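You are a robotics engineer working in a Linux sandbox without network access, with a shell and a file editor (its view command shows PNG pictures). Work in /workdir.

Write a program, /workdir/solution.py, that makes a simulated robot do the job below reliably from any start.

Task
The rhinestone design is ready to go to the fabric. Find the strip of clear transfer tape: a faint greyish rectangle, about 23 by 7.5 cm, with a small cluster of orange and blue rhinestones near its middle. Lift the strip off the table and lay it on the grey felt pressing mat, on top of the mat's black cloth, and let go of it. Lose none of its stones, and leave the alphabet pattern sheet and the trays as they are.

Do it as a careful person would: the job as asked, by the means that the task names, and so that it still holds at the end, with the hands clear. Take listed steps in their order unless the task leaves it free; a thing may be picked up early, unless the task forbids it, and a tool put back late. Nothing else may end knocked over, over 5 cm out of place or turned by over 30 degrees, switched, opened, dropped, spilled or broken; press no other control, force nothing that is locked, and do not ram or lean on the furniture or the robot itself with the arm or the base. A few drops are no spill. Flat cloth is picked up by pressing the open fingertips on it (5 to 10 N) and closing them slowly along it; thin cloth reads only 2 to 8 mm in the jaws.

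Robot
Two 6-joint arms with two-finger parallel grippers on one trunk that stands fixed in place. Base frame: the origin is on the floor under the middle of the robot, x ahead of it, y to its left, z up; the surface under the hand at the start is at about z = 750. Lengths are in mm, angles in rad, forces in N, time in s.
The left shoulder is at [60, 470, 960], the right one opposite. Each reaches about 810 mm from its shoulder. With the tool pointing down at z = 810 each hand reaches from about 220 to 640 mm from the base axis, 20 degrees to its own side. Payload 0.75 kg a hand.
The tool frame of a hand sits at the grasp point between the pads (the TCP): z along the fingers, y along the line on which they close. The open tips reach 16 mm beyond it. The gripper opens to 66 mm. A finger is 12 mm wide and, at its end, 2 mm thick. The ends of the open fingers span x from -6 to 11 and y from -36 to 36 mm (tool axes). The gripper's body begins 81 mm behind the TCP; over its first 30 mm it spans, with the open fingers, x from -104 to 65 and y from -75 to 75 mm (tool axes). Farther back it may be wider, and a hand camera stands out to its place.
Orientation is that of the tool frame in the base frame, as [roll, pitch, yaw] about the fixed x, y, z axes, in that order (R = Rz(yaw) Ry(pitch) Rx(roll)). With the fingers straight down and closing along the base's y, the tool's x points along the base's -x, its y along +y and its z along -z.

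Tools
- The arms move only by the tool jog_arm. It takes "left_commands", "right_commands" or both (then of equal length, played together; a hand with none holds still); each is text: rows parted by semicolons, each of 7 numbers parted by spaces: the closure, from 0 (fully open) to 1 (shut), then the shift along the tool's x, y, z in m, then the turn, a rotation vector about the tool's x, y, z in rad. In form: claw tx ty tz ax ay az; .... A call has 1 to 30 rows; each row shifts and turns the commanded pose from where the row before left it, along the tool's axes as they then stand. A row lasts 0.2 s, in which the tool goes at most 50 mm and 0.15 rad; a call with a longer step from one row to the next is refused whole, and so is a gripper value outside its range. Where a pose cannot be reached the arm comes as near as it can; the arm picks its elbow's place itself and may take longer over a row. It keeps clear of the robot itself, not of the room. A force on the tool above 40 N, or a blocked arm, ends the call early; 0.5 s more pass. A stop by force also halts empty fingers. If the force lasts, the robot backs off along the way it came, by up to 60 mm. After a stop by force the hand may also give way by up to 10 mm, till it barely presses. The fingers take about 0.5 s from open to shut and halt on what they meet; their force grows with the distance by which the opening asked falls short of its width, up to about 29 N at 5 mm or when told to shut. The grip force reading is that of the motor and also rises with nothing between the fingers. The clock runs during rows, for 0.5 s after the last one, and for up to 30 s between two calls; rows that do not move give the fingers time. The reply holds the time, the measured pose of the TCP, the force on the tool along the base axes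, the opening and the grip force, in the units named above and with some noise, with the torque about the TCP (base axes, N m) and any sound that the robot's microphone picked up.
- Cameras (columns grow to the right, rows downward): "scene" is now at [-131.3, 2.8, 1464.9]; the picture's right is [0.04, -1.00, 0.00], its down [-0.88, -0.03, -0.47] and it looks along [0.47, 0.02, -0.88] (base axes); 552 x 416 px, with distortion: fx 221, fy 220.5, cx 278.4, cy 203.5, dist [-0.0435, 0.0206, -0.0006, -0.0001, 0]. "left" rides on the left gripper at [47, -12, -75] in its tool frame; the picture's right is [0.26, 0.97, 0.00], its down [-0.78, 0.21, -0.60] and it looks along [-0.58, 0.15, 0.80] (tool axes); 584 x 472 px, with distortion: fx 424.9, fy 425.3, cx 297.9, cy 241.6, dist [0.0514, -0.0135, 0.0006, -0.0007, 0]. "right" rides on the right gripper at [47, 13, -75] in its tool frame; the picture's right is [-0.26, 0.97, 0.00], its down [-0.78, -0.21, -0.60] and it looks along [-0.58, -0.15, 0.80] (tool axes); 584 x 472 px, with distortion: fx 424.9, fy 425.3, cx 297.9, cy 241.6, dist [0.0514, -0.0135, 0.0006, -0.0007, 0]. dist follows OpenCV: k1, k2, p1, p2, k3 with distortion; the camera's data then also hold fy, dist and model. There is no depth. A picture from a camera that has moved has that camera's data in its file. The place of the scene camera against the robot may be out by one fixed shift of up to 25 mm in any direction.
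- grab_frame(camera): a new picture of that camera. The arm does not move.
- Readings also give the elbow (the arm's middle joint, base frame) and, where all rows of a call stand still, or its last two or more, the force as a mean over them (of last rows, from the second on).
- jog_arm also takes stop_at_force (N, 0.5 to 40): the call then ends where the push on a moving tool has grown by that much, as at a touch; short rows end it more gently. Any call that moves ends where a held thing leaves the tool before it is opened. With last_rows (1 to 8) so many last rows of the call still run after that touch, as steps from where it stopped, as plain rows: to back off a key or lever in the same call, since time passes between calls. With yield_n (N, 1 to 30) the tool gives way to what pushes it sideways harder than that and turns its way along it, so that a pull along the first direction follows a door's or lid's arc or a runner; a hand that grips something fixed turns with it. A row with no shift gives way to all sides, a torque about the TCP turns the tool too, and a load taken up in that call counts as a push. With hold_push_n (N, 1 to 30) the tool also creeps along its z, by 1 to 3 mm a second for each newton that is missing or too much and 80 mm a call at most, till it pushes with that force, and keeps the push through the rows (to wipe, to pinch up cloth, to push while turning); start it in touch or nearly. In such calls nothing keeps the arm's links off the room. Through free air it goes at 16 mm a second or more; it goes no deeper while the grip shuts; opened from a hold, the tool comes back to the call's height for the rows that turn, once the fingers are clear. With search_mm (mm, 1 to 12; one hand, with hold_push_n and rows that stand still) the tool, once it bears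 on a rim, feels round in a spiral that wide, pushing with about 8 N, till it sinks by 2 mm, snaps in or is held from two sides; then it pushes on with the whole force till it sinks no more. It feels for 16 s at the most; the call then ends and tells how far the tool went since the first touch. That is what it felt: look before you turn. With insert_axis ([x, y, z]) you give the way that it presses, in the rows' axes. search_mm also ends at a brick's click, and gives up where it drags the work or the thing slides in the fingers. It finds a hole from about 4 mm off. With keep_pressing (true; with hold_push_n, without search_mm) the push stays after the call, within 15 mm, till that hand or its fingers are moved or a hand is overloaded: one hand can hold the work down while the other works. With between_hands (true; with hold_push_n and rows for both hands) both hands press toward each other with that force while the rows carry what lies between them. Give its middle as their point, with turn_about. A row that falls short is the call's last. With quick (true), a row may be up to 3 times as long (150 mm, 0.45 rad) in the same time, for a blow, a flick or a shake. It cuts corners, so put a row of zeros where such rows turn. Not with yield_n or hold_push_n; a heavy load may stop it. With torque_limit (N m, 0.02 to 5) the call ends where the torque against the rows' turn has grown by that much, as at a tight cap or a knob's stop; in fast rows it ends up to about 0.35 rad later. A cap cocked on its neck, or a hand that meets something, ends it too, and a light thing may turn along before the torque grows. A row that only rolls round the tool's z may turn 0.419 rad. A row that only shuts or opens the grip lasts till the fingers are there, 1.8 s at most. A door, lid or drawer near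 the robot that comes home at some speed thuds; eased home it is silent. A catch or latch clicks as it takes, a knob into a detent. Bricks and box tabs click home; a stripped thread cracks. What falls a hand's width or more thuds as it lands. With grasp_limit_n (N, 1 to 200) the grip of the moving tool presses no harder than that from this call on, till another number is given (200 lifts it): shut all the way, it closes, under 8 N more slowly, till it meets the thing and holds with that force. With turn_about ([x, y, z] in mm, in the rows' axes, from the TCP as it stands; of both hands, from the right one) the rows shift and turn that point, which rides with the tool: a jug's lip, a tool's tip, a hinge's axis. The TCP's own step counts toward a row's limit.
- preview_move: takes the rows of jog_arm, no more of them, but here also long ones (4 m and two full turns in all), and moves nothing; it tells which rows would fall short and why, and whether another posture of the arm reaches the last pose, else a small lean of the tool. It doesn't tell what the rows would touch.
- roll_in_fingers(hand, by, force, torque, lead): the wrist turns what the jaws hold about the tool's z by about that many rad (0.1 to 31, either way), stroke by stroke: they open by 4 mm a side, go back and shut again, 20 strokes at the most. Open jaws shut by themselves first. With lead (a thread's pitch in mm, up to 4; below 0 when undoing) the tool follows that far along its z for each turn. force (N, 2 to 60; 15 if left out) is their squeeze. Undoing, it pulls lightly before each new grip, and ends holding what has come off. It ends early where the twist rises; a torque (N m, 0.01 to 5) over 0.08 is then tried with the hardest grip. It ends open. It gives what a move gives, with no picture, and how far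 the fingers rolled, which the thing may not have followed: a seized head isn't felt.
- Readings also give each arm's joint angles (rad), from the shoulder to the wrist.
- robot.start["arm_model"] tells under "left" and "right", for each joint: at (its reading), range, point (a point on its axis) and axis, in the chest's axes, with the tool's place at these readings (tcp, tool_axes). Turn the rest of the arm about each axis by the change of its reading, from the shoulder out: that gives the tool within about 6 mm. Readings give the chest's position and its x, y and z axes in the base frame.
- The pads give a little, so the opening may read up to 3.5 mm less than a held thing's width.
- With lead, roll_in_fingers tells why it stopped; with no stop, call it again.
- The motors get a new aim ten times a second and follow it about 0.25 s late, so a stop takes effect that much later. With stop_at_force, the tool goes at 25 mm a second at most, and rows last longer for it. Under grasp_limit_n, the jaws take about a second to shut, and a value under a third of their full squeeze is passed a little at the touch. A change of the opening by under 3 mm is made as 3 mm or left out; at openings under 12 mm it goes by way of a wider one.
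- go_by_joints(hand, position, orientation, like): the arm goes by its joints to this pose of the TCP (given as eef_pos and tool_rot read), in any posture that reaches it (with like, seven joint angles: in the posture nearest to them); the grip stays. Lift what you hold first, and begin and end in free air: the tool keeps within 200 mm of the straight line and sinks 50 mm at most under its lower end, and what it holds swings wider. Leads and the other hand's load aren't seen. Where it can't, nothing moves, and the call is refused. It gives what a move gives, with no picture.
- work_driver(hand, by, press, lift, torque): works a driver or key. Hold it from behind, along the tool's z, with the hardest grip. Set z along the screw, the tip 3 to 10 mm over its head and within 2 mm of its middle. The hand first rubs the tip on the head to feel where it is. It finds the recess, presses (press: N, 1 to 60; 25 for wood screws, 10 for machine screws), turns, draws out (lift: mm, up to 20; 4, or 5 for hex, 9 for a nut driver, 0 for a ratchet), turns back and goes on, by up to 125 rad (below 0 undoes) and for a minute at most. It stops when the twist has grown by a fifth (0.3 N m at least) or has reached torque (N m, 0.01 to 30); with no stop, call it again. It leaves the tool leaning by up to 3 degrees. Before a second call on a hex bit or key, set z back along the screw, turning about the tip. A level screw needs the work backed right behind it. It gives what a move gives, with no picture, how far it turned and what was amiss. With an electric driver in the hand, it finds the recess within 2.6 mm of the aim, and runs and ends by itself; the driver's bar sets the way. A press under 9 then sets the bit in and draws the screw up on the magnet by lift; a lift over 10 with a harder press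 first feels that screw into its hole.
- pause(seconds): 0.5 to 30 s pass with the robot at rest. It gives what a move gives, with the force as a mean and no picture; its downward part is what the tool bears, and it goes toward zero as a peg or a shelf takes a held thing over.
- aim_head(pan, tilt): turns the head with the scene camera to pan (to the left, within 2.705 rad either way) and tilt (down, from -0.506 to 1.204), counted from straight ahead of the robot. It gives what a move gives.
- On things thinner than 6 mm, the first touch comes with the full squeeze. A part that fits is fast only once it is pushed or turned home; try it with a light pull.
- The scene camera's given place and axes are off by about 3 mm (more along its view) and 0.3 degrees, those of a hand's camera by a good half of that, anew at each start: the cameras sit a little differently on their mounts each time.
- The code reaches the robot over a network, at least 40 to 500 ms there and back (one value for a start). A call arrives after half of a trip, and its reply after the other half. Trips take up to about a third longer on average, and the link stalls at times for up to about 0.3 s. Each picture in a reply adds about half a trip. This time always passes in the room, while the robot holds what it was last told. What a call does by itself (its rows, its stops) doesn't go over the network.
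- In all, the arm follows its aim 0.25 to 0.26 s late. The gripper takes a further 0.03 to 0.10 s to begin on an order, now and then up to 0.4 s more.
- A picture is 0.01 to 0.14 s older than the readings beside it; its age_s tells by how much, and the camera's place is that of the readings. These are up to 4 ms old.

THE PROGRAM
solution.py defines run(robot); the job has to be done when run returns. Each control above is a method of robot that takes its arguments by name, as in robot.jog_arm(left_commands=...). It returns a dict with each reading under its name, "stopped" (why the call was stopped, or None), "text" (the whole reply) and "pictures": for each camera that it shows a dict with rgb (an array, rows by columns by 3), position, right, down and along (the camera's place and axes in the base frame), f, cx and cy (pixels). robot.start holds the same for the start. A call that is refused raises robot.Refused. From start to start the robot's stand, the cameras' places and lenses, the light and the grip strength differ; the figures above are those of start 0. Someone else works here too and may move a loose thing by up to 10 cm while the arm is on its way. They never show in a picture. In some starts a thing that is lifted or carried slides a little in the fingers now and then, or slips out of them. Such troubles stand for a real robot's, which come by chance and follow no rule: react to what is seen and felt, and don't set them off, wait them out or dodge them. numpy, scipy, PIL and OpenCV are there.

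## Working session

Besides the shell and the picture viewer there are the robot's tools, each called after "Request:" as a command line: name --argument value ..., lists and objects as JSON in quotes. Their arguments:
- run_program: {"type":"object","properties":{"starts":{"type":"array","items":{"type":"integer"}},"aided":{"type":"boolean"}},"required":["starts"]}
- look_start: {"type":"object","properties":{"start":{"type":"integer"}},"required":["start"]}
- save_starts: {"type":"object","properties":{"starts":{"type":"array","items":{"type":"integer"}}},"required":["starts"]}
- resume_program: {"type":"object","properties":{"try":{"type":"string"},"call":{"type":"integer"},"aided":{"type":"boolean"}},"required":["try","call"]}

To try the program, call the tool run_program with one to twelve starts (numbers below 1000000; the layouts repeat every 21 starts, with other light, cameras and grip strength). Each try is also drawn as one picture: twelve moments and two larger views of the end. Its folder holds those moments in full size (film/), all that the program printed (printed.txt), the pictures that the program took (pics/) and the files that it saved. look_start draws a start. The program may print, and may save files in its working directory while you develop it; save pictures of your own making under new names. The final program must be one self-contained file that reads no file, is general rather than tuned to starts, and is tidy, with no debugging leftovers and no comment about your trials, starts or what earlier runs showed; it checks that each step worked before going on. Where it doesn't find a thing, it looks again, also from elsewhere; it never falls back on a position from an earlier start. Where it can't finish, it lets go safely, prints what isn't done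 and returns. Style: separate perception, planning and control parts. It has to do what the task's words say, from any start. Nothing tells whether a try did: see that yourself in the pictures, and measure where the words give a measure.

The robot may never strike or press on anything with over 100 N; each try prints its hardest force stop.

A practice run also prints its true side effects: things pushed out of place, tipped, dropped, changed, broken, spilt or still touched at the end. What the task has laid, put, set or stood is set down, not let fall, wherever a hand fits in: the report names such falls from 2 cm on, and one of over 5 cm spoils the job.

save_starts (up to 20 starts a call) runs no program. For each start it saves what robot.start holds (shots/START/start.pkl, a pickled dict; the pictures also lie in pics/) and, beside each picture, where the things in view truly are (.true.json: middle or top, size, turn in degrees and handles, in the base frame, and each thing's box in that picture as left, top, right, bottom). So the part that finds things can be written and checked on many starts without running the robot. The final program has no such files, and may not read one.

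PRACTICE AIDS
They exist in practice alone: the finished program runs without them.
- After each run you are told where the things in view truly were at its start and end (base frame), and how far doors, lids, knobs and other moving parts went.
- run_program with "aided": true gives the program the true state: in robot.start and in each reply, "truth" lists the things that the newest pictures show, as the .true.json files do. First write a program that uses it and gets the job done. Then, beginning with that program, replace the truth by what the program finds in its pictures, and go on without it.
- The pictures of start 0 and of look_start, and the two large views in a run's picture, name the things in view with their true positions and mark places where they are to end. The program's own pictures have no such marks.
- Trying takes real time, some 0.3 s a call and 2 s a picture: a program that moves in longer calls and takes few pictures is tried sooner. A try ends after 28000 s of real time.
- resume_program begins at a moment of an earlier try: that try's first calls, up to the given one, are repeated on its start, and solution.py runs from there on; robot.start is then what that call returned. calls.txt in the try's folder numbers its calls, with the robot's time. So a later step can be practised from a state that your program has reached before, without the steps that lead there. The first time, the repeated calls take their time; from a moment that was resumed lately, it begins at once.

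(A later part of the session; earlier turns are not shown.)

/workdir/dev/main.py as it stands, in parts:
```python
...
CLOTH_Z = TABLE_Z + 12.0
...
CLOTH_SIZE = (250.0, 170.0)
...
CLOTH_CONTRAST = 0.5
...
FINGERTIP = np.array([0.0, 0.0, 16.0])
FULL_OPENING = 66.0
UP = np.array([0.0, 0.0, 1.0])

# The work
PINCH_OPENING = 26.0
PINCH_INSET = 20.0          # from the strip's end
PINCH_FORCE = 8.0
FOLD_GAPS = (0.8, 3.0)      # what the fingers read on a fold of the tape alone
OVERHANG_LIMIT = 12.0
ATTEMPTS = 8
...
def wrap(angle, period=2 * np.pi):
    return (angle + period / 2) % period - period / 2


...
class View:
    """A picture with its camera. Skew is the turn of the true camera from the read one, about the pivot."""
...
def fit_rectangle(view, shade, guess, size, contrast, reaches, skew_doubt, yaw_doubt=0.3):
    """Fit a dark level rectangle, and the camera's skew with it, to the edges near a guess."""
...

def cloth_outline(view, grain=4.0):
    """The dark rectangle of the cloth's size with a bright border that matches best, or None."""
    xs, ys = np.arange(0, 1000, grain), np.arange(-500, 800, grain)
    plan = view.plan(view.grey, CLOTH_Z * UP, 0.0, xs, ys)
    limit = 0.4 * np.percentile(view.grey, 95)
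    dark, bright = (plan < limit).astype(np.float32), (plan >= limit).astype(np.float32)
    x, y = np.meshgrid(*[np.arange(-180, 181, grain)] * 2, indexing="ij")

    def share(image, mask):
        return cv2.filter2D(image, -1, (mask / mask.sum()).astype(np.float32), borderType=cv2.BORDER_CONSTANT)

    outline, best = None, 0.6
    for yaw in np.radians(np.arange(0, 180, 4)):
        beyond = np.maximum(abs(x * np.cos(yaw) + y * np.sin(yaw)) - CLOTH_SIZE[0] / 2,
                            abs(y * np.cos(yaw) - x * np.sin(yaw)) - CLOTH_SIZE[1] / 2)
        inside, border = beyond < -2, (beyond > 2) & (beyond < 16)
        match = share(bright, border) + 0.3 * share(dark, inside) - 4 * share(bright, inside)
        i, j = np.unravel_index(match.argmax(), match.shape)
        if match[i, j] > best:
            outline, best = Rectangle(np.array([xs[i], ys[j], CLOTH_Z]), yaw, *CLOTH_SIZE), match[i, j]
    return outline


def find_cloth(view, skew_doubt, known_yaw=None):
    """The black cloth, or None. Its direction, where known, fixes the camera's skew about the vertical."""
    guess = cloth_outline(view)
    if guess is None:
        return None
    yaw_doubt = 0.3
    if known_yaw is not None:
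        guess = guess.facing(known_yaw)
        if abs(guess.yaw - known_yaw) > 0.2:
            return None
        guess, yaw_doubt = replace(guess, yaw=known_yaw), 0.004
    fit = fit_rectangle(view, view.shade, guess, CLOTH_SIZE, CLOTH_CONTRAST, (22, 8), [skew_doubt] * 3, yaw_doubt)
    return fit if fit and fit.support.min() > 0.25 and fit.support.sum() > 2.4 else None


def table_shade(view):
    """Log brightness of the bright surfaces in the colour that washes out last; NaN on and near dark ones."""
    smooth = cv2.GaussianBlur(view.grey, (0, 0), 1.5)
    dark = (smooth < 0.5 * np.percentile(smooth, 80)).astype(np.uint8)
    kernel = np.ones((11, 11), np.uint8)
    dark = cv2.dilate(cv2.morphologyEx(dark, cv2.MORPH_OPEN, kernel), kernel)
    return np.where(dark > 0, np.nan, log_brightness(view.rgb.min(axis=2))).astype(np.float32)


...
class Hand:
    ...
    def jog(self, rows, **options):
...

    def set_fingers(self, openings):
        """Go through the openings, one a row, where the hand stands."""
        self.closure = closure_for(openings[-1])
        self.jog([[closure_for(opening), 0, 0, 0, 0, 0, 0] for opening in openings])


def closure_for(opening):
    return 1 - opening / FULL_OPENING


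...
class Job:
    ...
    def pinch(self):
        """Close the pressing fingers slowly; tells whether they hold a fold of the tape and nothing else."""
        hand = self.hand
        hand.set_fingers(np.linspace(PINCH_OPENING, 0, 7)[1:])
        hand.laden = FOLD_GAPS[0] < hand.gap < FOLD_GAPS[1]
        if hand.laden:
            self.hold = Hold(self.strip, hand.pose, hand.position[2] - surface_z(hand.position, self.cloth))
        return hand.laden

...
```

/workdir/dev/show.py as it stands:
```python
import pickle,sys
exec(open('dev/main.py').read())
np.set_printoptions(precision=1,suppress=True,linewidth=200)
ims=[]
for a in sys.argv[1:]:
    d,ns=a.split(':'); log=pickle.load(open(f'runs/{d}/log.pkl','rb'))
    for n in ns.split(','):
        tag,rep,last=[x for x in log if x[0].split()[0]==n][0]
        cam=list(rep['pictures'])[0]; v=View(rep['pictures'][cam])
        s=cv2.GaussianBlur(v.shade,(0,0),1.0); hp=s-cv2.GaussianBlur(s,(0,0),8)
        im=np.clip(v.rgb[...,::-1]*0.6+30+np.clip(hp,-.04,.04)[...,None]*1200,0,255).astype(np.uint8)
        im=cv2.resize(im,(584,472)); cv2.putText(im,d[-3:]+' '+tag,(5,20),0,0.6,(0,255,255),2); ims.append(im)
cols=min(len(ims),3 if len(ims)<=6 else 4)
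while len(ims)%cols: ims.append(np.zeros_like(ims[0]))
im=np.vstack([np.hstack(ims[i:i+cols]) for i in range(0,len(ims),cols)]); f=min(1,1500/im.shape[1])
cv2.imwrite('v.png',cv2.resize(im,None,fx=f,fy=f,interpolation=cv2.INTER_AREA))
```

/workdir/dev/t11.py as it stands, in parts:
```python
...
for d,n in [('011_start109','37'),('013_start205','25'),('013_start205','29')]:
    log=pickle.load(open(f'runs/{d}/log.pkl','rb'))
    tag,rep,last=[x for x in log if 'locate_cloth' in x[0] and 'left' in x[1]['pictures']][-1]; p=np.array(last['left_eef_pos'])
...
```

```bash
cd /workdir && python - <<'E'
import pickle,glob,numpy as np,cv2
exec(open('dev/main.py').read())
rows=[]
for f in sorted(glob.glob('shots/*/start.pkl'),key=lambda s:int(s.split('/')[1])):
    s=pickle.load(open(f,'rb'))
    r=[f.split('/')[1]]
    for c in ('scene','left','right'):
        v=View(s['pictures'][c]); r.append('%s p5 %3.0f p50 %3.0f p95 %3.0f wo %.2f'%(c,*np.percentile(v.grey,[5,50,95]),v.washed_out))
    print(' | '.join(r))
ims=[cv2.resize(cv2.imread(f'runs/018_start317/pics/{n}.png'),(500,404)) for n in ('000_left','000_right','000_scene','005_left','009_left','013_left')]
cv2.imwrite('v.png',np.vstack([np.hstack(ims[:3]),np.hstack(ims[3:])]))
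E
```

```text
0 | scene p5  12 p50  52 p95 233 wo 0.00 | left p5  21 p50  97 p95 196 wo 0.00 | right p5  13 p50 170 p95 216 wo 0.00
1 | scene p5  43 p50 119 p95 248 wo 0.03 | left p5  38 p50 136 p95 209 wo 0.00 | right p5  40 p50 182 p95 208 wo 0.00
2 | scene p5  24 p50  66 p95 195 wo 0.00 | left p5  27 p50 118 p95 194 wo 0.00 | right p5  25 p50 144 p95 158 wo 0.00
3 | scene p5  26 p50  84 p95 190 wo 0.00 | left p5  29 p50 164 p95 242 wo 0.02 | right p5  20 p50 156 p95 176 wo 0.00
4 | scene p5  30 p50  69 p95 230 wo 0.00 | left p5  29 p50 142 p95 230 wo 0.00 | right p5  19 p50 174 p95 202 wo 0.00
5 | scene p5  37 p50  77 p95 241 wo 0.03 | left p5  22 p50 131 p95 161 wo 0.00 | right p5  32 p50 168 p95 192 wo 0.00
6 | scene p5  30 p50  78 p95 251 wo 0.06 | left p5  35 p50 152 p95 243 wo 0.00 | right p5  18 p50 156 p95 209 wo 0.00
7 | scene p5  19 p50  56 p95 219 wo 0.00 | left p5  21 p50 101 p95 223 wo 0.00 | right p5  16 p50 187 p95 231 wo 0.00
8 | scene p5  18 p50  54 p95 191 wo 0.00 | left p5  21 p50 127 p95 160 wo 0.00 | right p5  26 p50 143 p95 163 wo 0.00
9 | scene p5  24 p50  80 p95 203 wo 0.00 | left p5  25 p50 113 p95 207 wo 0.00 | right p5  20 p50 155 p95 192 wo 0.00
10 | scene p5  22 p50  70 p95 229 wo 0.01 | left p5  29 p50 138 p95 242 wo 0.02 | right p5  20 p50 189 p95 227 wo 0.00
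11 | scene p5  19 p50  92 p95 210 wo 0.00 | left p5  41 p50 142 p95 200 wo 0.00 | right p5  29 p50 146 p95 184 wo 0.00
12 | scene p5  32 p50  83 p95 218 wo 0.01 | left p5  29 p50 120 p95 213 wo 0.00 | right p5  14 p50 117 p95 136 wo 0.00
13 | scene p5  21 p50  59 p95 189 wo 0.00 | left p5  32 p50 128 p95 203 wo 0.00 | right p5  37 p50 198 p95 228 wo 0.00
14 | scene p5  20 p50  68 p95 227 wo 0.01 | left p5  26 p50 150 p95 208 wo 0.00 | right p5  32 p50 177 p95 212 wo 0.00
15 | scene p5  29 p50  78 p95 226 wo 0.01 | left p5  31 p50 129 p95 219 wo 0.00 | right p5  28 p50 168 p95 190 wo 0.00
16 | scene p5  20 p50  63 p95 229 wo 0.02 | left p5  27 p50 142 p95 228 wo 0.00 | right p5  40 p50 210 p95 254 wo 0.12
17 | scene p5  25 p50  56 p95 201 wo 0.00 | left p5  24 p50 101 p95 176 wo 0.00 | right p5  23 p50 123 p95 140 wo 0.00
18 | scene p5   7 p50  51 p95 241 wo 0.04 | left p5  24 p50 151 p95 232 wo 0.00 | right p5  13 p50 171 p95 221 wo 0.00
19 | scene p5  34 p50  74 p95 220 wo 0.01 | left p5  27 p50 153 p95 198 wo 0.00 | right p5  25 p50 159 p95 178 wo 0.00
20 | scene p5  18 p50  72 p95 186 wo 0.00 | left p5  25 p50 103 p95 178 wo 0.00 | right p5  35 p50 171 p95 197 wo 0.00
21 | scene p5  21 p50  66 p95 247 wo 0.04 | left p5  23 p50 124 p95 209 wo 0.00 | right p5  16 p50 185 p95 217 wo 0.00
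22 | scene p5  36 p50 108 p95 231 wo 0.02 | left p5  30 p50 159 p95 209 wo 0.00 | right p5  21 p50 185 p95 206 wo 0.00
23 | scene p5  32 p50  73 p95 231 wo 0.03 | left p5  24 p50 136 p95 213 wo 0.00 | right p5  27 p50 169 p95 206 wo 0.00
24 | scene p5  27 p50  67 p95 254 wo 0.07 | left p5  25 p50 122 p95 220 wo 0.00 | right p5  18 p50 180 p95 221 wo 0.00
25 | scene p5  21 p50  72 p95 199 wo 0.00 | left p5  29 p50 130 p95 223 wo 0.00 | right p5  22 p50 149 p95 196 wo 0.00
26 | scene p5  27 p50  83 p95 224 wo 0.00 | left p5  38 p50 163 p95 213 wo 0.00 | right p5  41 p50 188 p95 243 wo 0.01
27 | scene p5  23 p50  68 p95 197 wo 0.00 | left p5  22 p50 103 p95 205 wo 0.00 | right p5  21 p50 164 p95 209 wo 0.00
28 | scene p5  39 p50 107 p95 233 wo 0.02 | left p5  36 p50 135 p95 228 wo 0.00 | right p5  27 p50 190 p95 219 wo 0.00
29 | scene p5  18 p50  70 p95 234 wo 0.02 | left p5  33 p50 162 p95 186 wo 0.00 | right p5  31 p50 156 p95 186 wo 0.00
30 | scene p5  27 p50  64 p95 212 wo 0.00 | left p5  29 p50 143 p95 208 wo 0.00 | right p5  24 p50 169 p95 196 wo 0.00
31 | scene p5  18 p50  71 p95 165 wo 0.00 | left p5  21 p50 112 p95 149 wo 0.00 | right p5  31 p50 146 p95 180 wo 0.00
32 | scene p5  16 p50  63 p95 235 wo 0.03 | left p5  34 p50 184 p95 234 wo 0.00 | right p5  30 p50 177 p95 228 wo 0.00
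33 | scene p5  33 p50  89 p95 230 wo 0.02 | left p5  33 p50 147 p95 242 wo 0.01 | right p5  24 p50 163 p95 199 wo 0.00
34 | scene p5  22 p50  64 p95 236 wo 0.03 | left p5  36 p50 196 p95 244 wo 0.01 | right p5  31 p50 176 p95 217 wo 0.00
35 | scene p5  29 p50  63 p95 213 wo 0.00 | left p5  25 p50 136 p95 176 wo 0.00 | right p5  30 p50 165 p95 182 wo 0.00
36 | scene p5  20 p50  61 p95 245 wo 0.04 | left p5  35 p50 174 p95 255 wo 0.23 | right p5  10 p50 144 p95 193 wo 0.00
37 | scene p5  23 p50  84 p95 253 wo 0.06 | left p5  25 p50 130 p95 208 wo 0.00 | right p5  29 p50 164 p95 216 wo 0.00
38 | scene p5  30 p50  83 p95 229 wo 0.01 | left p5  23 p50 150 p95 171 wo 0.00 | right p5  28 p50 142 p95 172 wo 0.00
39 | scene p5  35 p50  83 p95 244 wo 0.03 | left p5  37 p50 184 p95 221 wo 0.01 | right p5  22 p50 171 p95 205 wo 0.00
```

View /workdir/v.png

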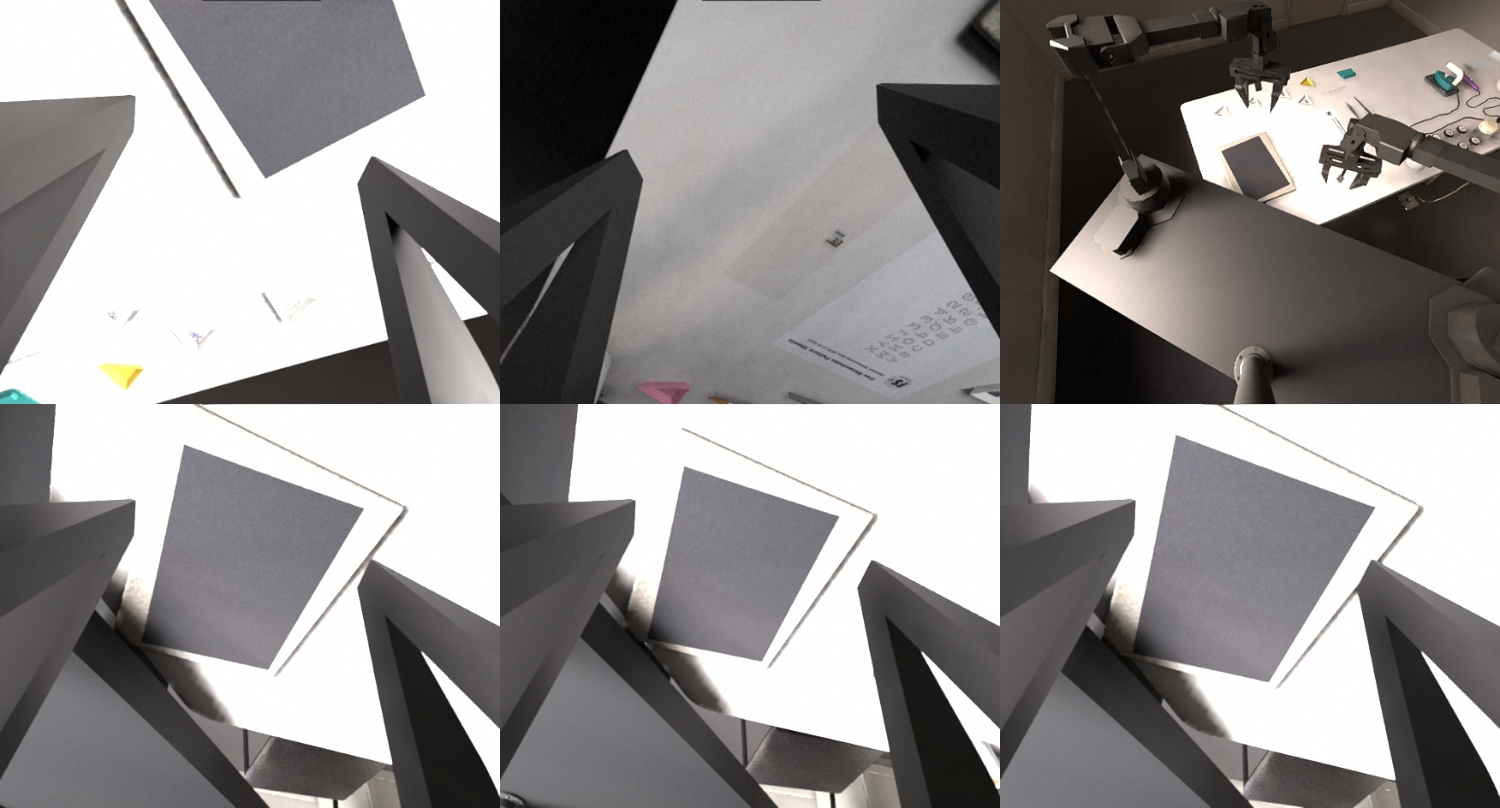

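```bash
cd /workdir && cp dev/main.py dev/main_v3.py && python - <<'E'
s=open('dev/main.py').read()
s=s.replace('''def cloth_outline(view, grain=4.0):
    """The dark rectangle of the cloth's size with a bright border that matches best, or None."""
    xs, ys = np.arange(0, 1000, grain), np.arange(-500, 800, grain)
    plan = view.plan(view.grey, CLOTH_Z * UP, 0.0, xs, ys)
    limit = 0.4 * np.percentile(view.grey, 95)
''','''def cloth_outline(view, limit, grain=4.0):
    """The best matching rectangle of the cloth's size that is darker than the limit and its border brighter, or None."""
    xs, ys = np.arange(0, 1000, grain), np.arange(-500, 800, grain)
    plan = view.plan(view.grey, CLOTH_Z * UP, 0.0, xs, ys)
''')
old=s[s.index('    guess = cloth_outline(view)\n'):s.index('def table_shade')]
new='''    white = np.percentile(view.grey, 95)
    for share in (0.4, 0.7, 0.25):
        guess, yaw_doubt = cloth_outline(view, share * white), 0.3
        if guess is None:
            continue
        if known_yaw is not None:
            if abs(wrap(guess.yaw - known_yaw, np.pi)) > 0.2:
                continue
            guess, yaw_doubt = replace(guess, yaw=known_yaw), 0.004
        fit = fit_rectangle(view, view.shade, guess, CLOTH_SIZE, CLOTH_CONTRAST, (22, 8), [skew_doubt] * 3, yaw_doubt)
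        if fit and fit.support.min() > 0.25 and fit.support.sum() > 2.4:
            return fit
    return None


'''
s=s.replace(old,new)
s=s.replace('''    def set_fingers(self, openings):
        """Go through the openings, one a row, where the hand stands."""
        self.closure = closure_for(openings[-1])
        self.jog([[closure_for(opening), 0, 0, 0, 0, 0, 0] for opening in openings])
''','''    def set_fingers(self, openings, squeeze=NO_GRIP_LIMIT):
        """Go through the openings, one a row, where the hand stands."""
        self.closure = closure_for(openings[-1])
        self.jog([[closure_for(opening), 0, 0, 0, 0, 0, 0] for opening in openings], grasp_limit_n=squeeze)
''')
s=s.replace('''FULL_OPENING = 66.0
''','''FULL_OPENING = 66.0
NO_GRIP_LIMIT = 200.0
''')
s=s.replace('''PINCH_FORCE = 8.0
''','''PINCH_FORCE = 8.0
GRIP_FORCE = 25.0
''')
s=s.replace('''        hand.set_fingers(np.linspace(PINCH_OPENING, 0, 7)[1:])
''','''        hand.set_fingers(np.linspace(PINCH_OPENING, 0, 7)[1:])
        hand.set_fingers([0, 0], GRIP_FORCE)
''')
open('dev/main.py','w').write(s)
E
cat dev/exp_pinch.py; grep -n "grasp_limit" -r dev/*.py | head; cat dev/main.py dev/debug.py > solution.py; cat dev/rep.py
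```

```text
_VAR = [(20,6),(20,10),(24,10),(28,10),(36,10),(24,15)]
_open, _push = _VAR[START % 100 // 2]
def _exp(self):
    hand = self.hand
    hints = self.first_hints(); self.park_other_hand(); cloth = self.locate_cloth()
    sign = 1 if START % 2 else -1
    for k, off in enumerate([3, -3, 2.2, -2.2, 1.5, -1.5, 0.8, -0.8, 0]):
        strip = self.locate_strip(hints); hints = [strip]
        pose = next(p for p in pinch_poses(strip.shape, 20) if hand.can_reach(p.shifted(-30 * UP)))
        back = -55 * pose.axes[:, 2] - 12 * heading(pose.yaw)
        hand.move(pose.shifted(back + 40 * UP), 25); hand.move(pose.shifted(back), 15)
        strip, skew = strip_from_close(hand.look(6), strip, 0.01 if k == 0 else 0.001)
        if strip is None: continue
        if k == 0: hand.learn_skew(skew)
        pose = Pose(strip.shape.point(20 - strip.shape.length / 2), strip.shape.yaw, pose.tilt, np.radians(sign * off))
        pose = pose.shifted(-pose.axes @ FINGERTIP)
        hand.closure = closure_for(_open)
        hand.move(pose.shifted(25 * UP), 8); hand.move(pose.shifted(12 * UP), 5)
        if k == 0: hand.look()
        hand.grip([hand.closure] * 10, _push)
        roll = np.degrees(np.arcsin(hand.axes[2, 1]))
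        if k == 0: hand.look()
        hand.grip([*np.linspace(hand.closure, 0.92, 6)[1:], 1], _push)
        dbg(f"RESULT open {_open} push {_push} want {sign*off} roll {roll:.1f} held {hand.holding}")
        held = hand.holding
        hand.rise(hand.position[2] + 30)
        if held:
            dbg("RESULT lifted", hand.holding); return
        hand.rise(860)
Job.run = _exp
dev/main.py:691:        self.jog([[closure_for(opening), 0, 0, 0, 0, 0, 0] for opening in openings], grasp_limit_n=squeeze)
import sys,re,numpy as np
num=lambda s:np.array([float(x) for x in re.findall(r'-?\d+\.?\d*',s)])
for d in sys.argv[1:]:
    L=open(d+'/dbg.txt').read().split('\n'); ev=[]; tape=None; trims=0
    for l in L:
        if 'PINCH' in l: ev.append(re.sub(r' want 0.00| ok True','',l.split('PINCH')[1].strip()))
        if 'INJECT' in l: ev.append('DROP')
        if 'SOUND' in l: ev.append(l.strip())
        if 'stop=' in l and 'stop=None' not in l: ev.append('STOP '+l[:l.index(']')+1]+l.split('stop=')[1][30:70])
        if 'roll_correction' in l: ev.append('corr '+l.split()[-1])
        if 'strip_from_close None' in l: ev.append('moved')
        if 'strip_on_cloth' in l: ev.append('cloth:'+('None' if 'None' in l else 'seen'))
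        if l.strip().startswith('tape c'): tape=l
    n=[l for l in L if l.startswith('[')][-1].split()[0][1:]
    out=open(d+'/printed.txt').read().strip().split('\n')[-1][:110]
    print(d.split('_start')[-1],f'calls {n};','; '.join(ev),'|',out)
```

Request:
run_program --starts '[317,36,16,318,319,320]' --aided true

```text
start 317: the program ran to its end; ended at 53 s after 48 calls; force stops 0; side effects: none; picture: runs/019_start317/film.png
truly, at the start (base frame, mm): transfer tape middle [445.0, -38.0, 750.0], its own corners [[547.0, -96.0, 750.0], [392.0, 68.0, 750.0], [342.0, 21.0, 750.0], [497.0, -143.0, 750.0]], 100% lying open; pressing mat top [336.0, 230.0, 762.0], turned -135.0 degrees; black patch middle [334.0, 228.0, 762.0], its own corners [[350.0, 379.0, 762.0], [189.0, 187.0, 762.0], [319.0, 78.0, 762.0], [480.0, 270.0, 762.0]], 100% lying open; pressing mat middle [336.0, 230.0, 756.0], turned -135.0 degrees; pattern sheet middle [601.0, 64.0, 750.0], its own corners [[779.0, 25.0, 750.0], [578.0, 244.0, 750.0], [423.0, 102.0, 750.0], [624.0, -117.0, 750.0]], 100% lying open; tray of orange stones middle [537.0, 481.0, 755.0], turned 135.0 degrees; tray of green stones middle [643.0, 375.0, 755.0], turned 135.0 degrees
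truly, at the end (base frame, mm): transfer tape middle [326.0, 241.0, 765.0], its own corners [[263.0, 142.0, 763.0], [428.0, 295.0, 763.0], [395.0, 333.0, 764.0], [219.0, 194.0, 763.0]], 99% lying open; pressing mat top [336.0, 230.0, 762.0], turned -135.0 degrees; tray of orange stones middle [537.0, 481.0, 755.0], turned 135.0 degrees; black patch middle [334.0, 228.0, 762.0], its own corners [[350.0, 379.0, 762.0], [189.0, 187.0, 762.0], [319.0, 78.0, 762.0], [480.0, 270.0, 762.0]], 100% lying open; pressing mat middle [336.0, 230.0, 756.0], turned -135.0 degrees; tray of green stones middle [643.0, 375.0, 755.0], turned 135.0 degrees; roll of transfer tape middle [615.0, -354.0, 784.0], turned 135.0 degrees; pot lid middle [658.0, -420.0, 772.0], turned 135.0 degrees; red stone pot middle [658.0, -420.0, 761.0], turned 135.0 degrees; tray of purple stones middle [749.0, 269.0, 755.0], turned 135.0 degrees
truly, parts that move: tweezer leg turns from 0 (shut) to 4 (open) degrees: -0 at the start, -0 to -0 on the way, -0 at the end
The strip lies on the black cloth.

start 36: the program ran to its end; ended at 57 s after 34 calls; force stops 0; side effects: none; picture: runs/019_start36/film.png
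truly, at the start (base frame, mm): transfer tape middle [515.0, -38.0, 750.0], its own corners [[617.0, -96.0, 750.0], [463.0, 68.0, 750.0], [413.0, 21.0, 750.0], [568.0, -143.0, 750.0]], 100% lying open; pressing mat top [407.0, 230.0, 762.0], turned -135.0 degrees; black patch middle [405.0, 228.0, 762.0], its own corners [[420.0, 379.0, 762.0], [260.0, 187.0, 762.0], [390.0, 78.0, 762.0], [551.0, 270.0, 762.0]], 100% lying open; pressing mat middle [407.0, 230.0, 756.0], turned -135.0 degrees; tray of orange stones middle [608.0, 481.0, 755.0], turned 135.0 degrees; tray of green stones middle [714.0, 375.0, 755.0], turned 135.0 degrees; pattern sheet middle [672.0, 64.0, 750.0], its own corners [[849.0, 25.0, 750.0], [649.0, 244.0, 750.0], [494.0, 102.0, 750.0], [694.0, -117.0, 750.0]], 100% lying open
truly, at the end (base frame, mm): transfer tape middle [402.0, 223.0, 766.0], its own corners [[353.0, 117.0, 763.0], [493.0, 292.0, 763.0], [457.0, 323.0, 765.0], [302.0, 162.0, 763.0]], 97% lying open; pressing mat top [407.0, 230.0, 762.0], turned -135.0 degrees; tray of orange stones middle [608.0, 481.0, 755.0], turned 135.0 degrees; black patch middle [405.0, 228.0, 762.0], its own corners [[420.0, 379.0, 762.0], [260.0, 187.0, 762.0], [390.0, 78.0, 762.0], [551.0, 270.0, 762.0]], 100% lying open; pressing mat middle [407.0, 230.0, 756.0], turned -135.0 degrees; tray of green stones middle [714.0, 375.0, 755.0], turned 135.0 degrees; roll of transfer tape middle [686.0, -354.0, 784.0], turned 135.0 degrees
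truly, parts that move: tweezer leg turns from 0 (shut) to 4 (open) degrees: -0 at the start, -0 to -0 on the way, -0 at the end
The strip lies on the black cloth.

start 16: the program ran to its end; ended at 56 s after 48 calls; force stops 0; side effects: none; picture: runs/019_start16/film.png
truly, at the start (base frame, mm): transfer tape middle [480.0, -73.0, 750.0], its own corners [[582.0, -132.0, 750.0], [427.0, 33.0, 750.0], [378.0, -14.0, 750.0], [532.0, -179.0, 750.0]], 100% lying open; pressing mat top [371.0, 194.0, 762.0], turned -135.0 degrees; black patch middle [370.0, 193.0, 762.0], its own corners [[385.0, 343.0, 762.0], [224.0, 152.0, 762.0], [355.0, 43.0, 762.0], [515.0, 234.0, 762.0]], 100% lying open; pressing mat middle [371.0, 194.0, 756.0], turned -135.0 degrees; pattern sheet middle [636.0, 28.0, 750.0], its own corners [[814.0, -11.0, 750.0], [614.0, 209.0, 750.0], [459.0, 67.0, 750.0], [659.0, -152.0, 750.0]], 100% lying open; tray of orange stones middle [572.0, 446.0, 755.0], turned 135.0 degrees; tray of green stones middle [678.0, 340.0, 755.0], turned 135.0 degrees; roll of transfer tape middle [651.0, -389.0, 784.0], turned 135.0 degrees; tweezer leg middle [813.0, -110.0, 754.0], turned to -0.0 degrees (shut 0.0, open 4.0); tweezers middle [822.0, -108.0, 754.0], turned 135.0 degrees; pink sorting tray middle [738.0, -317.0, 755.0], turned -130.0 degrees
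truly, at the end (base frame, mm): transfer tape middle [363.0, 198.0, 766.0], its own corners [[303.0, 98.0, 763.0], [463.0, 255.0, 764.0], [422.0, 292.0, 764.0], [257.0, 149.0, 763.0]], 97% lying open; pressing mat top [371.0, 194.0, 762.0], turned -135.0 degrees; tray of orange stones middle [572.0, 446.0, 755.0], turned 135.0 degrees; black patch middle [370.0, 193.0, 762.0], its own corners [[385.0, 343.0, 762.0], [224.0, 152.0, 762.0], [355.0, 43.0, 762.0], [515.0, 234.0, 762.0]], 100% lying open; pressing mat middle [371.0, 194.0, 756.0], turned -135.0 degrees; tray of green stones middle [678.0, 340.0, 755.0], turned 135.0 degrees; roll of transfer tape middle [651.0, -389.0, 784.0], turned 135.0 degrees; tray of purple stones middle [784.0, 234.0, 755.0], turned 135.0 degrees
truly, parts that move: tweezer leg turns from 0 (shut) to 4 (open) degrees: -0 at the start, -0 to -0 on the way, -0 at the end
The strip lies on the black cloth.

start 318: the program ran to its end; ended at 74 s after 35 calls; force stops 0; side effects: none; picture: runs/019_start318/film.png
truly, at the start (base frame, mm): transfer tape middle [515.0, -38.0, 750.0], its own corners [[617.0, -96.0, 750.0], [463.0, 68.0, 750.0], [413.0, 21.0, 750.0], [568.0, -143.0, 750.0]], 100% lying open; pressing mat top [407.0, 230.0, 762.0], turned -135.0 degrees; black patch middle [405.0, 228.0, 762.0], its own corners [[420.0, 379.0, 762.0], [260.0, 187.0, 762.0], [390.0, 78.0, 762.0], [551.0, 270.0, 762.0]], 100% lying open; pressing mat middle [407.0, 230.0, 756.0], turned -135.0 degrees; tray of orange stones middle [608.0, 481.0, 755.0], turned 135.0 degrees; tray of green stones middle [714.0, 375.0, 755.0], turned 135.0 degrees
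truly, at the end (base frame, mm): transfer tape middle [388.0, 231.0, 766.0], its own corners [[321.0, 135.0, 763.0], [491.0, 281.0, 764.0], [456.0, 320.0, 766.0], [279.0, 189.0, 763.0]], 97% lying open; pressing mat top [407.0, 230.0, 762.0], turned -135.0 degrees; tray of orange stones middle [608.0, 481.0, 755.0], turned 135.0 degrees; black patch middle [405.0, 228.0, 762.0], its own corners [[420.0, 379.0, 762.0], [260.0, 187.0, 762.0], [390.0, 78.0, 762.0], [551.0, 270.0, 762.0]], 100% lying open; pressing mat middle [407.0, 230.0, 756.0], turned -135.0 degrees; tray of green stones middle [714.0, 375.0, 755.0], turned 135.0 degrees; roll of transfer tape middle [686.0, -354.0, 784.0], turned 135.0 degrees; tray of purple stones middle [820.0, 269.0, 755.0], turned 135.0 degrees
truly, parts that move: tweezer leg turns from 0 (shut) to 4 (open) degrees: -0 at the start, -0 to -0 on the way, -0 at the end
The strip lies on the black cloth.

start 319: the program ran to its end; ended at 58 s after 34 calls; force stops 0; side effects: none; picture: runs/019_start319/film.png
truly, at the start (base frame, mm): transfer tape middle [480.0, -73.0, 750.0], its own corners [[582.0, -132.0, 750.0], [427.0, 33.0, 750.0], [378.0, -14.0, 750.0], [532.0, -179.0, 750.0]], 100% lying open; pressing mat top [371.0, 194.0, 762.0], turned -135.0 degrees; black patch middle [370.0, 193.0, 762.0], its own corners [[385.0, 343.0, 762.0], [224.0, 152.0, 762.0], [355.0, 43.0, 762.0], [515.0, 234.0, 762.0]], 100% lying open; pressing mat middle [371.0, 194.0, 756.0], turned -135.0 degrees; pattern sheet middle [636.0, 28.0, 750.0], its own corners [[814.0, -11.0, 750.0], [614.0, 209.0, 750.0], [459.0, 67.0, 750.0], [659.0, -152.0, 750.0]], 100% lying open; tray of orange stones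 middle [572.0, 446.0, 755.0], turned 135.0 degrees; tray of green stones middle [678.0, 340.0, 755.0], turned 135.0 degrees
truly, at the end (base frame, mm): transfer tape middle [352.0, 194.0, 766.0], its own corners [[293.0, 93.0, 763.0], [451.0, 252.0, 763.0], [413.0, 290.0, 765.0], [247.0, 143.0, 763.0]], 98% lying open; pressing mat top [371.0, 194.0, 762.0], turned -135.0 degrees; tray of orange stones middle [572.0, 446.0, 755.0], turned 135.0 degrees; black patch middle [370.0, 193.0, 762.0], its own corners [[385.0, 343.0, 762.0], [224.0, 152.0, 762.0], [355.0, 43.0, 762.0], [515.0, 234.0, 762.0]], 100% lying open; pressing mat middle [371.0, 194.0, 756.0], turned -135.0 degrees; tray of green stones middle [678.0, 340.0, 755.0], turned 135.0 degrees; roll of transfer tape middle [651.0, -389.0, 784.0], turned 135.0 degrees; tray of purple stones middle [784.0, 234.0, 755.0], turned 135.0 degrees
truly, parts that move: tweezer leg turns from 0 (shut) to 4 (open) degrees: -0 at the start, -0 to -0 on the way, -0 at the end
The strip lies on the black cloth.

start 320: the program ran to its end; ended at 58 s after 35 calls; force stops 0; side effects: none; picture: runs/019_start320/film.png
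truly, at the start (base frame, mm): transfer tape middle [445.0, -38.0, 750.0], its own corners [[547.0, -96.0, 750.0], [392.0, 68.0, 750.0], [342.0, 21.0, 750.0], [497.0, -143.0, 750.0]], 100% lying open; pressing mat top [336.0, 230.0, 762.0], turned -135.0 degrees; rhinestone middle [459.0, -30.0, 751.0], turned -156.0 degrees; rhinestone middle [462.0, -28.0, 751.0], turned 17.0 degrees; rhinestone middle [467.0, -31.0, 751.0], turned -136.0 degrees; rhinestone middle [464.0, -26.0, 751.0], turned -26.0 degrees; black patch middle [334.0, 228.0, 762.0], its own corners [[350.0, 379.0, 762.0], [189.0, 187.0, 762.0], [319.0, 78.0, 762.0], [480.0, 270.0, 762.0]], 100% lying open; pressing mat middle [336.0, 230.0, 756.0], turned -135.0 degrees; pattern sheet middle [601.0, 64.0, 750.0], its own corners [[779.0, 25.0, 750.0], [578.0, 244.0, 750.0], [423.0, 102.0, 750.0], [624.0, -117.0, 750.0]], 100% lying open; roll of transfer tape middle [615.0, -354.0, 784.0], turned 135.0 degrees; tray of orange stones middle [537.0, 481.0, 755.0], turned 135.0 degrees; pink sorting tray middle [702.0, -282.0, 755.0], turned -130.0 degrees; tray of green stones middle [643.0, 375.0, 755.0], turned 135.0 degrees; tweezer leg middle [778.0, -74.0, 754.0], turned to -0.0 degrees (shut 0.0, open 4.0); tweezers middle [786.0, -72.0, 754.0], turned 135.0 degrees; pot lid middle [706.0, -373.0, 772.0], turned 135.0 degrees
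truly, at the end (base frame, mm): transfer tape middle [323.0, 234.0, 767.0], its own corners [[262.0, 135.0, 763.0], [416.0, 287.0, 763.0], [387.0, 323.0, 763.0], [217.0, 186.0, 763.0]], 94% lying open; pressing mat top [336.0, 230.0, 762.0], turned -135.0 degrees; tray of orange stones middle [537.0, 481.0, 755.0], turned 135.0 degrees; black patch middle [334.0, 228.0, 762.0], its own corners [[350.0, 379.0, 762.0], [189.0, 187.0, 762.0], [319.0, 78.0, 762.0], [480.0, 270.0, 762.0]], 100% lying open; pressing mat middle [336.0, 230.0, 756.0], turned -135.0 degrees; tray of green stones middle [643.0, 375.0, 755.0], turned 135.0 degrees; roll of transfer tape middle [615.0, -354.0, 784.0], turned 135.0 degrees; pot lid middle [658.0, -420.0, 772.0], turned 135.0 degrees; red stone pot middle [658.0, -420.0, 761.0], turned 135.0 degrees; tray of purple stones middle [749.0, 269.0, 755.0], turned 135.0 degrees
truly, parts that move: tweezer leg turns from 0 (shut) to 4 (open) degrees: -0 at the start, -0 to -0 on the way, -0 at the end
The strip lies on the black cloth.
```

```bash
cd /workdir && python dev/rep.py runs/019_*; grep -v "tape c" runs/019_start317/dbg.txt | cut -c1-190; python dev/show.py 019_start317:7,18,21,48 2>&1 | tail -1
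```

```text
16 calls 48; roll -0.08 gap 1.6 gf 33.0; cloth:seen | The strip lies on the black cloth.
317 calls 48; roll 0.01 gap 1.4 gf 33.0; cloth:seen | The strip lies on the black cloth.
318 calls 35; roll -0.08 gap 1.4 gf 33.0; cloth:seen | The strip lies on the black cloth.
319 calls 34; roll -0.12 gap 1.6 gf 32.4; cloth:seen | The strip lies on the black cloth.
320 calls 35; roll -0.11 gap 1.4 gf 33.4; cloth:seen | The strip lies on the black cloth.
36 calls 34; roll -0.08 gap 1.4 gf 33.3; cloth:seen | The strip lies on the black cloth.
   * find_strip None | None
   * find_strip c [442.4 -44.9 750. ] yaw -50.1 size 228 69 stones [469.2 -40.7 750. ] | c [442.4 -44.9 750. ] yaw 129.9 size 228 69 skew [-2.1 -2.   0. ] sup [0.7 0.  0.9 1. ]
[1 jog_ park_other_hand] t=4.2 p=[ 355.3  219.7 1023.5] rot=[3.135, -0.009, 3.14] F=[-1.8  0.8  0. ] gap=66.0 gf=0.1 stop=None
[2 grab cloth_from_head] scene []
   * find_cloth c [338.5 227.5 762. ] yaw 50.2 size 253 172 skew [-0.  0.  0.] sup [1.  1.  0.9 0.8]
[3 jog_ locate_cloth] t=9.3 p=[ 417.8  399.5 1005.5] rot=[-3.14, 0.01, 0.88] F=[-8.9  1.  -5. ] gap=66.0 gf=0.0 stop=None
[4 grab cloth_from_head] scene []
   * find_cloth c [338.4 227.5 762. ] yaw 50.2 size 253 172 skew [-0.  0.  0.] sup [1.  1.  0.9 0.8]
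[5 grab locate_cloth] left []
   * find_cloth c [336.8 228.6 762. ] yaw -129.9 size 249 169 skew [-4.8  0.9  4.7] sup [1. 1. 1. 1.]
[6 jog_ locate_strip] t=14.5 p=[322.1  45.8 940.3] rot=[3.04, 0.009, 2.176] F=[-9.8 16.3 -3.7] gap=66.0 gf=0.0 stop=None
[7 grab locate_strip] left []
[8 grab locate_strip] left []
[9 grab locate_strip] left []
[10 grab locate_strip] left []
[11 grab locate_strip] left []
[12 grab locate_strip] left []
[13 grab locate_strip] left []
[14 grab locate_strip] left []
[15 grab locate_strip] left []
[16 grab locate_strip] left []
   * find_strip None | None
   * strip_on_table c [448.2 -46.7 750. ] yaw -50.1 size 228 69 stones [475.  -42.5 750. ]
[17 prev plan_pinch]  []
[18 jog_ set_fingers_on_strip] t=18.2 p=[371.8  42.  863. ] rot=[3.058, 0.197, 2.173] F=[ 0.4 -1.9  4.3] gap=66.0 gf=0.1 stop=None
[19 jog_ set_fingers_on_strip] t=19.3 p=[372.1  44.6 820.1] rot=[3.053, 0.202, 2.152] F=[ 0.9 -3.2  5.2] gap=66.0 gf=0.1 stop=None
[20 grab set_fingers_on_strip] left []
[21 grab set_fingers_on_strip] left []
[22 grab set_fingers_on_strip] left []
[23 grab set_fingers_on_strip] left []
[24 grab set_fingers_on_strip] left []
[25 grab set_fingers_on_strip] left []
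   * strip_from_close c [446.7 -46.7 750. ] yaw -50.1 size 228 69 stones [473.5 -42.5 750. ] | skew [-3.2  3.9  6.2]
[26 jog_ set_fingers_on_strip] t=21.7 p=[382.2  31.1 786.8] rot=[3.049, 0.189, 2.143] F=[-9.9 14.5  3.4] gap=26.0 gf=0.1 stop=None
[27 jog_ set_fingers_on_strip] t=22.7 p=[384.4  28.4 777.2] rot=[3.053, 0.183, 2.136] F=[-10.5  13.1   4.1] gap=26.0 gf=0.2 stop=None
[28 jog_ set_fingers_on_strip] t=25.3 p=[387.9  23.9 767.7] rot=[3.053, 0.206, 2.135] F=[-9.2 11.2 12.6] gap=26.0 gf=0.0 stop=None
[29 jog_ pinch] t=28.2 p=[390.2  22.8 767.8] rot=[3.053, 0.218, 2.136] F=[-2.9  4.5 11. ] gap=1.4 gf=33.0 stop=None
[30 jog_ pinch] t=29.2 p=[390.3  22.8 767.8] rot=[3.053, 0.218, 2.136] F=[-1.7  4.2 10.8] gap=1.4 gf=33.0 stop=None
   * PINCH roll 0.01 want 0.00 gap 1.4 gf 33.0 ok True
[31 jog_ transfer] t=30.4 p=[384.2  32.7 783.9] rot=[3.052, 0.152, 2.136] F=[-0.6  0.5 -8.3] gap=1.4 gf=32.8 stop=None
[32 jog_ transfer] t=31.3 p=[390.   23.2 820.3] rot=[3.054, 0.222, 2.138] F=[ 6.2 -8.7 -5.9] gap=1.4 gf=33.1 stop=None
[33 jog_ transfer] t=33.5 p=[390.6  22.8 988. ] rot=[3.054, 0.224, 2.14] F=[ 0.4 -0.9 -7.2] gap=1.4 gf=33.3 stop=None
[34 jog_ carry_to_cloth] t=36.6 p=[ 277.6  152.  1012.7] rot=[3.1, 0.133, 0.806] F=[  9.5 -11.9   1.6] gap=1.4 gf=33.0 stop=None
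[35 grab cloth_from_head] scene []
   * find_cloth c [338.3 227.5 762. ] yaw 50.2 size 253 172 skew [-0.  0.  0.] sup [1.  1.  0.9 0.8]
[36 jog_ drape] t=38.7 p=[280.  163.1 979.4] rot=[3.095, 0.135, 0.782] F=[-0.3 -1.9  6.6] gap=1.4 gf=33.2 stop=None
[37 jog_ drape] t=40.2 p=[301.7 183.9 929.7] rot=[3.128, 0.138, 0.782] F=[ 0.5 -1.3  5.9] gap=1.4 gf=32.8 stop=None
[38 jog_ drape] t=41.8 p=[330.2 218.7 893.5] rot=[3.138, 0.143, 0.772] F=[ 1.2 -1.   6.3] gap=1.4 gf=33.0 stop=None
[39 jog_ drape] t=43.5 p=[359.6 255.2 843.2] rot=[-3.127, 0.155, 0.769] F=[-0.4 -0.2  5.9] gap=1.4 gf=33.0 stop=None
[40 jog_ drape] t=44.9 p=[379.2 277.2 806.2] rot=[-3.136, 0.159, 0.75] F=[-0.9  0.1  4.8] gap=1.4 gf=32.6 stop=None
[41 jog_ drape] t=46.1 p=[386.4 290.8 784.7] rot=[-3.115, 0.171, 0.752] F=[-10.    4.4   5.2] gap=1.4 gf=33.1 stop=None
[42 jog_ drape] t=46.9 p=[394.2 295.5 781. ] rot=[-3.131, 0.169, 0.749] F=[-11.1   4.    6.5] gap=1.4 gf=33.1 stop=None
[43 jog_ let_go] t=48.3 p=[395.5 295.3 780.4] rot=[-3.136, 0.171, 0.744] F=[-11.5   4.2   4.2] gap=30.4 gf=0.0 stop=None
[44 jog_ let_go] t=49.9 p=[392.5 296.1 868.3] rot=[-3.109, 0.185, 0.747] F=[-0.5 -0.2 -9. ] gap=30.4 gf=0.1 stop=None
[45 grab cloth_from_head] scene []
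   * find_cloth c [338.3 227.5 762. ] yaw 50.1 size 253 172 skew [-0.  0.  0.] sup [1.  1.  0.9 0.8]
[46 jog_ locate_cloth] t=52.3 p=[ 417.5  400.  1008. ] rot=[-3.114, -0.049, 0.766] F=[ 1.4 -1.  -7.2] gap=66.0 gf=0.0 stop=None
[47 grab cloth_from_head] scene []
   * find_cloth c [338.4 227.5 762. ] yaw 50.1 size 253 172 skew [-0.  0.  0.] sup [1.  1.  0.9 0.8]
[48 grab locate_cloth] left []
   * find_cloth c [337.3 228.1 762. ] yaw -129.9 size 250 169 skew [-4.8  0.8  4.8] sup [1. 1. 1. 1.]
   * strip_on_cloth c [328.7 239.4 762. ] yaw 219.0 size 228 69 stones [332.5 212.5 762. ]
IndexError: list index out of range
```

```bash
cd /workdir && python - <<'E'
import cv2,numpy as np
ims=[cv2.resize(cv2.imread(f'runs/019_start317/pics/{n}_left.png'),(500,404)) for n in ('007','012','016','020','025','048')]
cv2.imwrite('v.png',np.vstack([np.hstack(ims[:3]),np.hstack(ims[3:])]))
E
```

```text
[ WARN:0@0.010] global loadsave.cpp:275 findDecoder imread_('runs/019_start317/pics/007_left.png'): can't open/read file: check file path/integrity
Traceback (most recent call last):
  File "<stdin>", line 2, in <module>
cv2.error: OpenCV(4.12.0) /io/opencv/modules/imgproc/src/resize.cpp:4208: error: (-215:Assertion failed) !ssize.empty() in function 'resize'
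```

View /workdir/v.png

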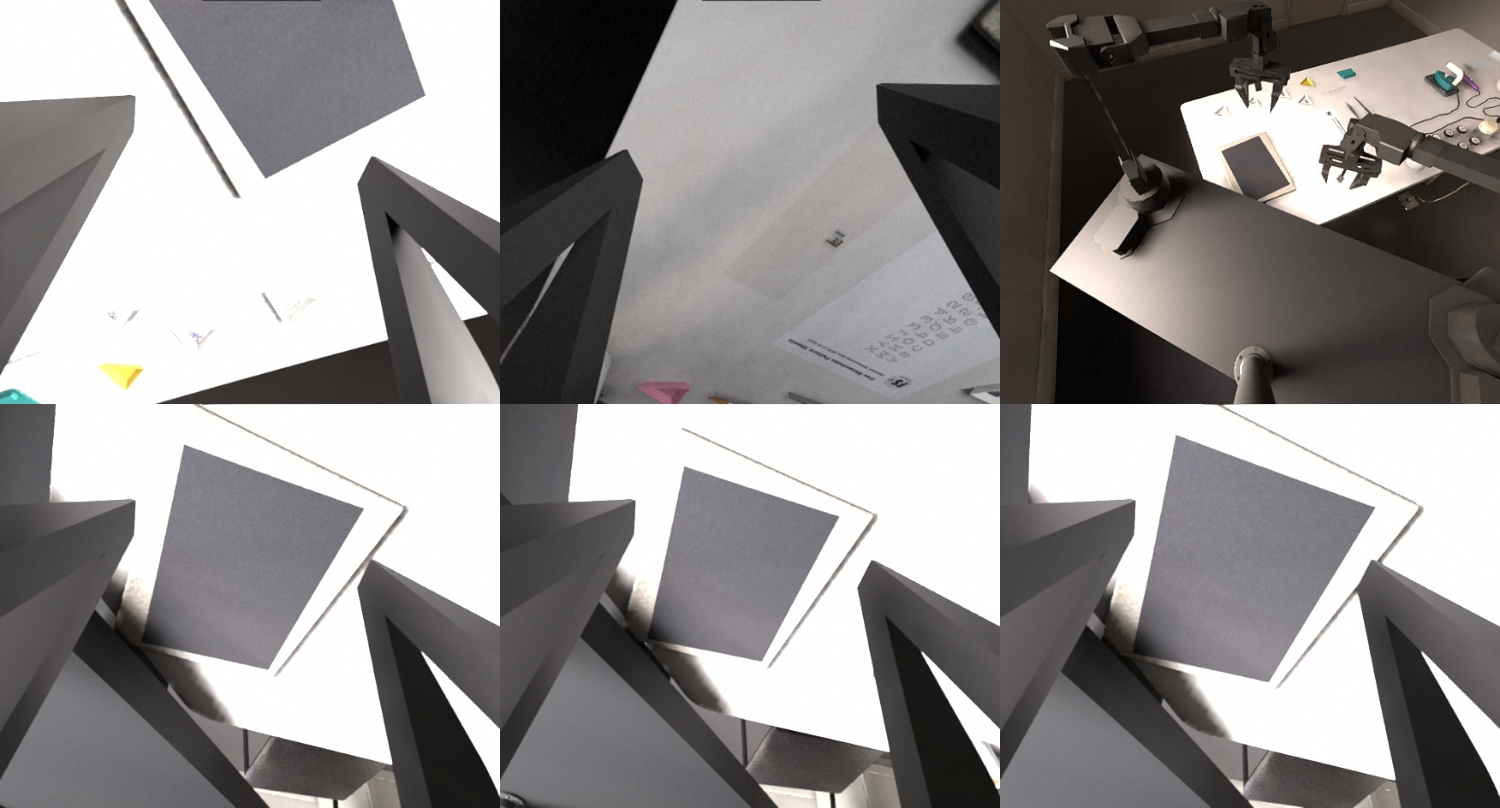

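```bash
cd /workdir && ls runs/019_start317/pics | tr '\n' ' '; cat > dev/raw.py <<'E'
import pickle,sys,cv2,numpy as np
ims=[]
for a in sys.argv[1:]:
    d,ns=a.split(':'); log=pickle.load(open(f'runs/{d}/log.pkl','rb'))
    for n in ns.split(','):
        tag,rep,last=[x for x in log if x[0].split()[0]==n][0]
        cam=list(rep['pictures'])[0]; im=np.ascontiguousarray(np.asarray(rep['pictures'][cam]['rgb'])[...,::-1])
        im=cv2.resize(im,(584,472)); cv2.putText(im,d[-3:]+' '+tag,(5,20),0,0.6,(0,0,255),2); ims.append(im)
cols=min(len(ims),3 if len(ims)<=6 else 4)
while len(ims)%cols: ims.append(np.zeros_like(ims[0]))
im=np.vstack([np.hstack(ims[i:i+cols]) for i in range(0,len(ims),cols)]); f=min(1,1500/im.shape[1])
cv2.imwrite('v.png',cv2.resize(im,None,fx=f,fy=f,interpolation=cv2.INTER_AREA))
E
python dev/raw.py 019_start317:7,12,16,20,25,48
```

```text
000_left.json 000_left.png 000_right.json 000_right.png 000_scene.json 000_scene.png 002_scene.json 002_scene.png 005_scene.json 005_scene.png 006_left.json 006_left.png 009_left.json 009_left.png 010_left.json 010_left.png 011_left.json 011_left.png 012_left.json 012_left.png 013_left.json 013_left.png 014_left.json 014_left.png 015_left.json 015_left.png 016_left.json 016_left.png 017_left.json 017_left.png 018_left.json 018_left.png 022_left.json 022_left.png 023_left.json 023_left.png 025_left.json 025_left.png 026_left.json 026_left.png 027_left.json 027_left.png 028_left.json 028_left.png 041_scene.json 041_scene.png 053_scene.json 053_scene.png 055_scene.json 055_scene.png 056_left.json 056_left.png 
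```

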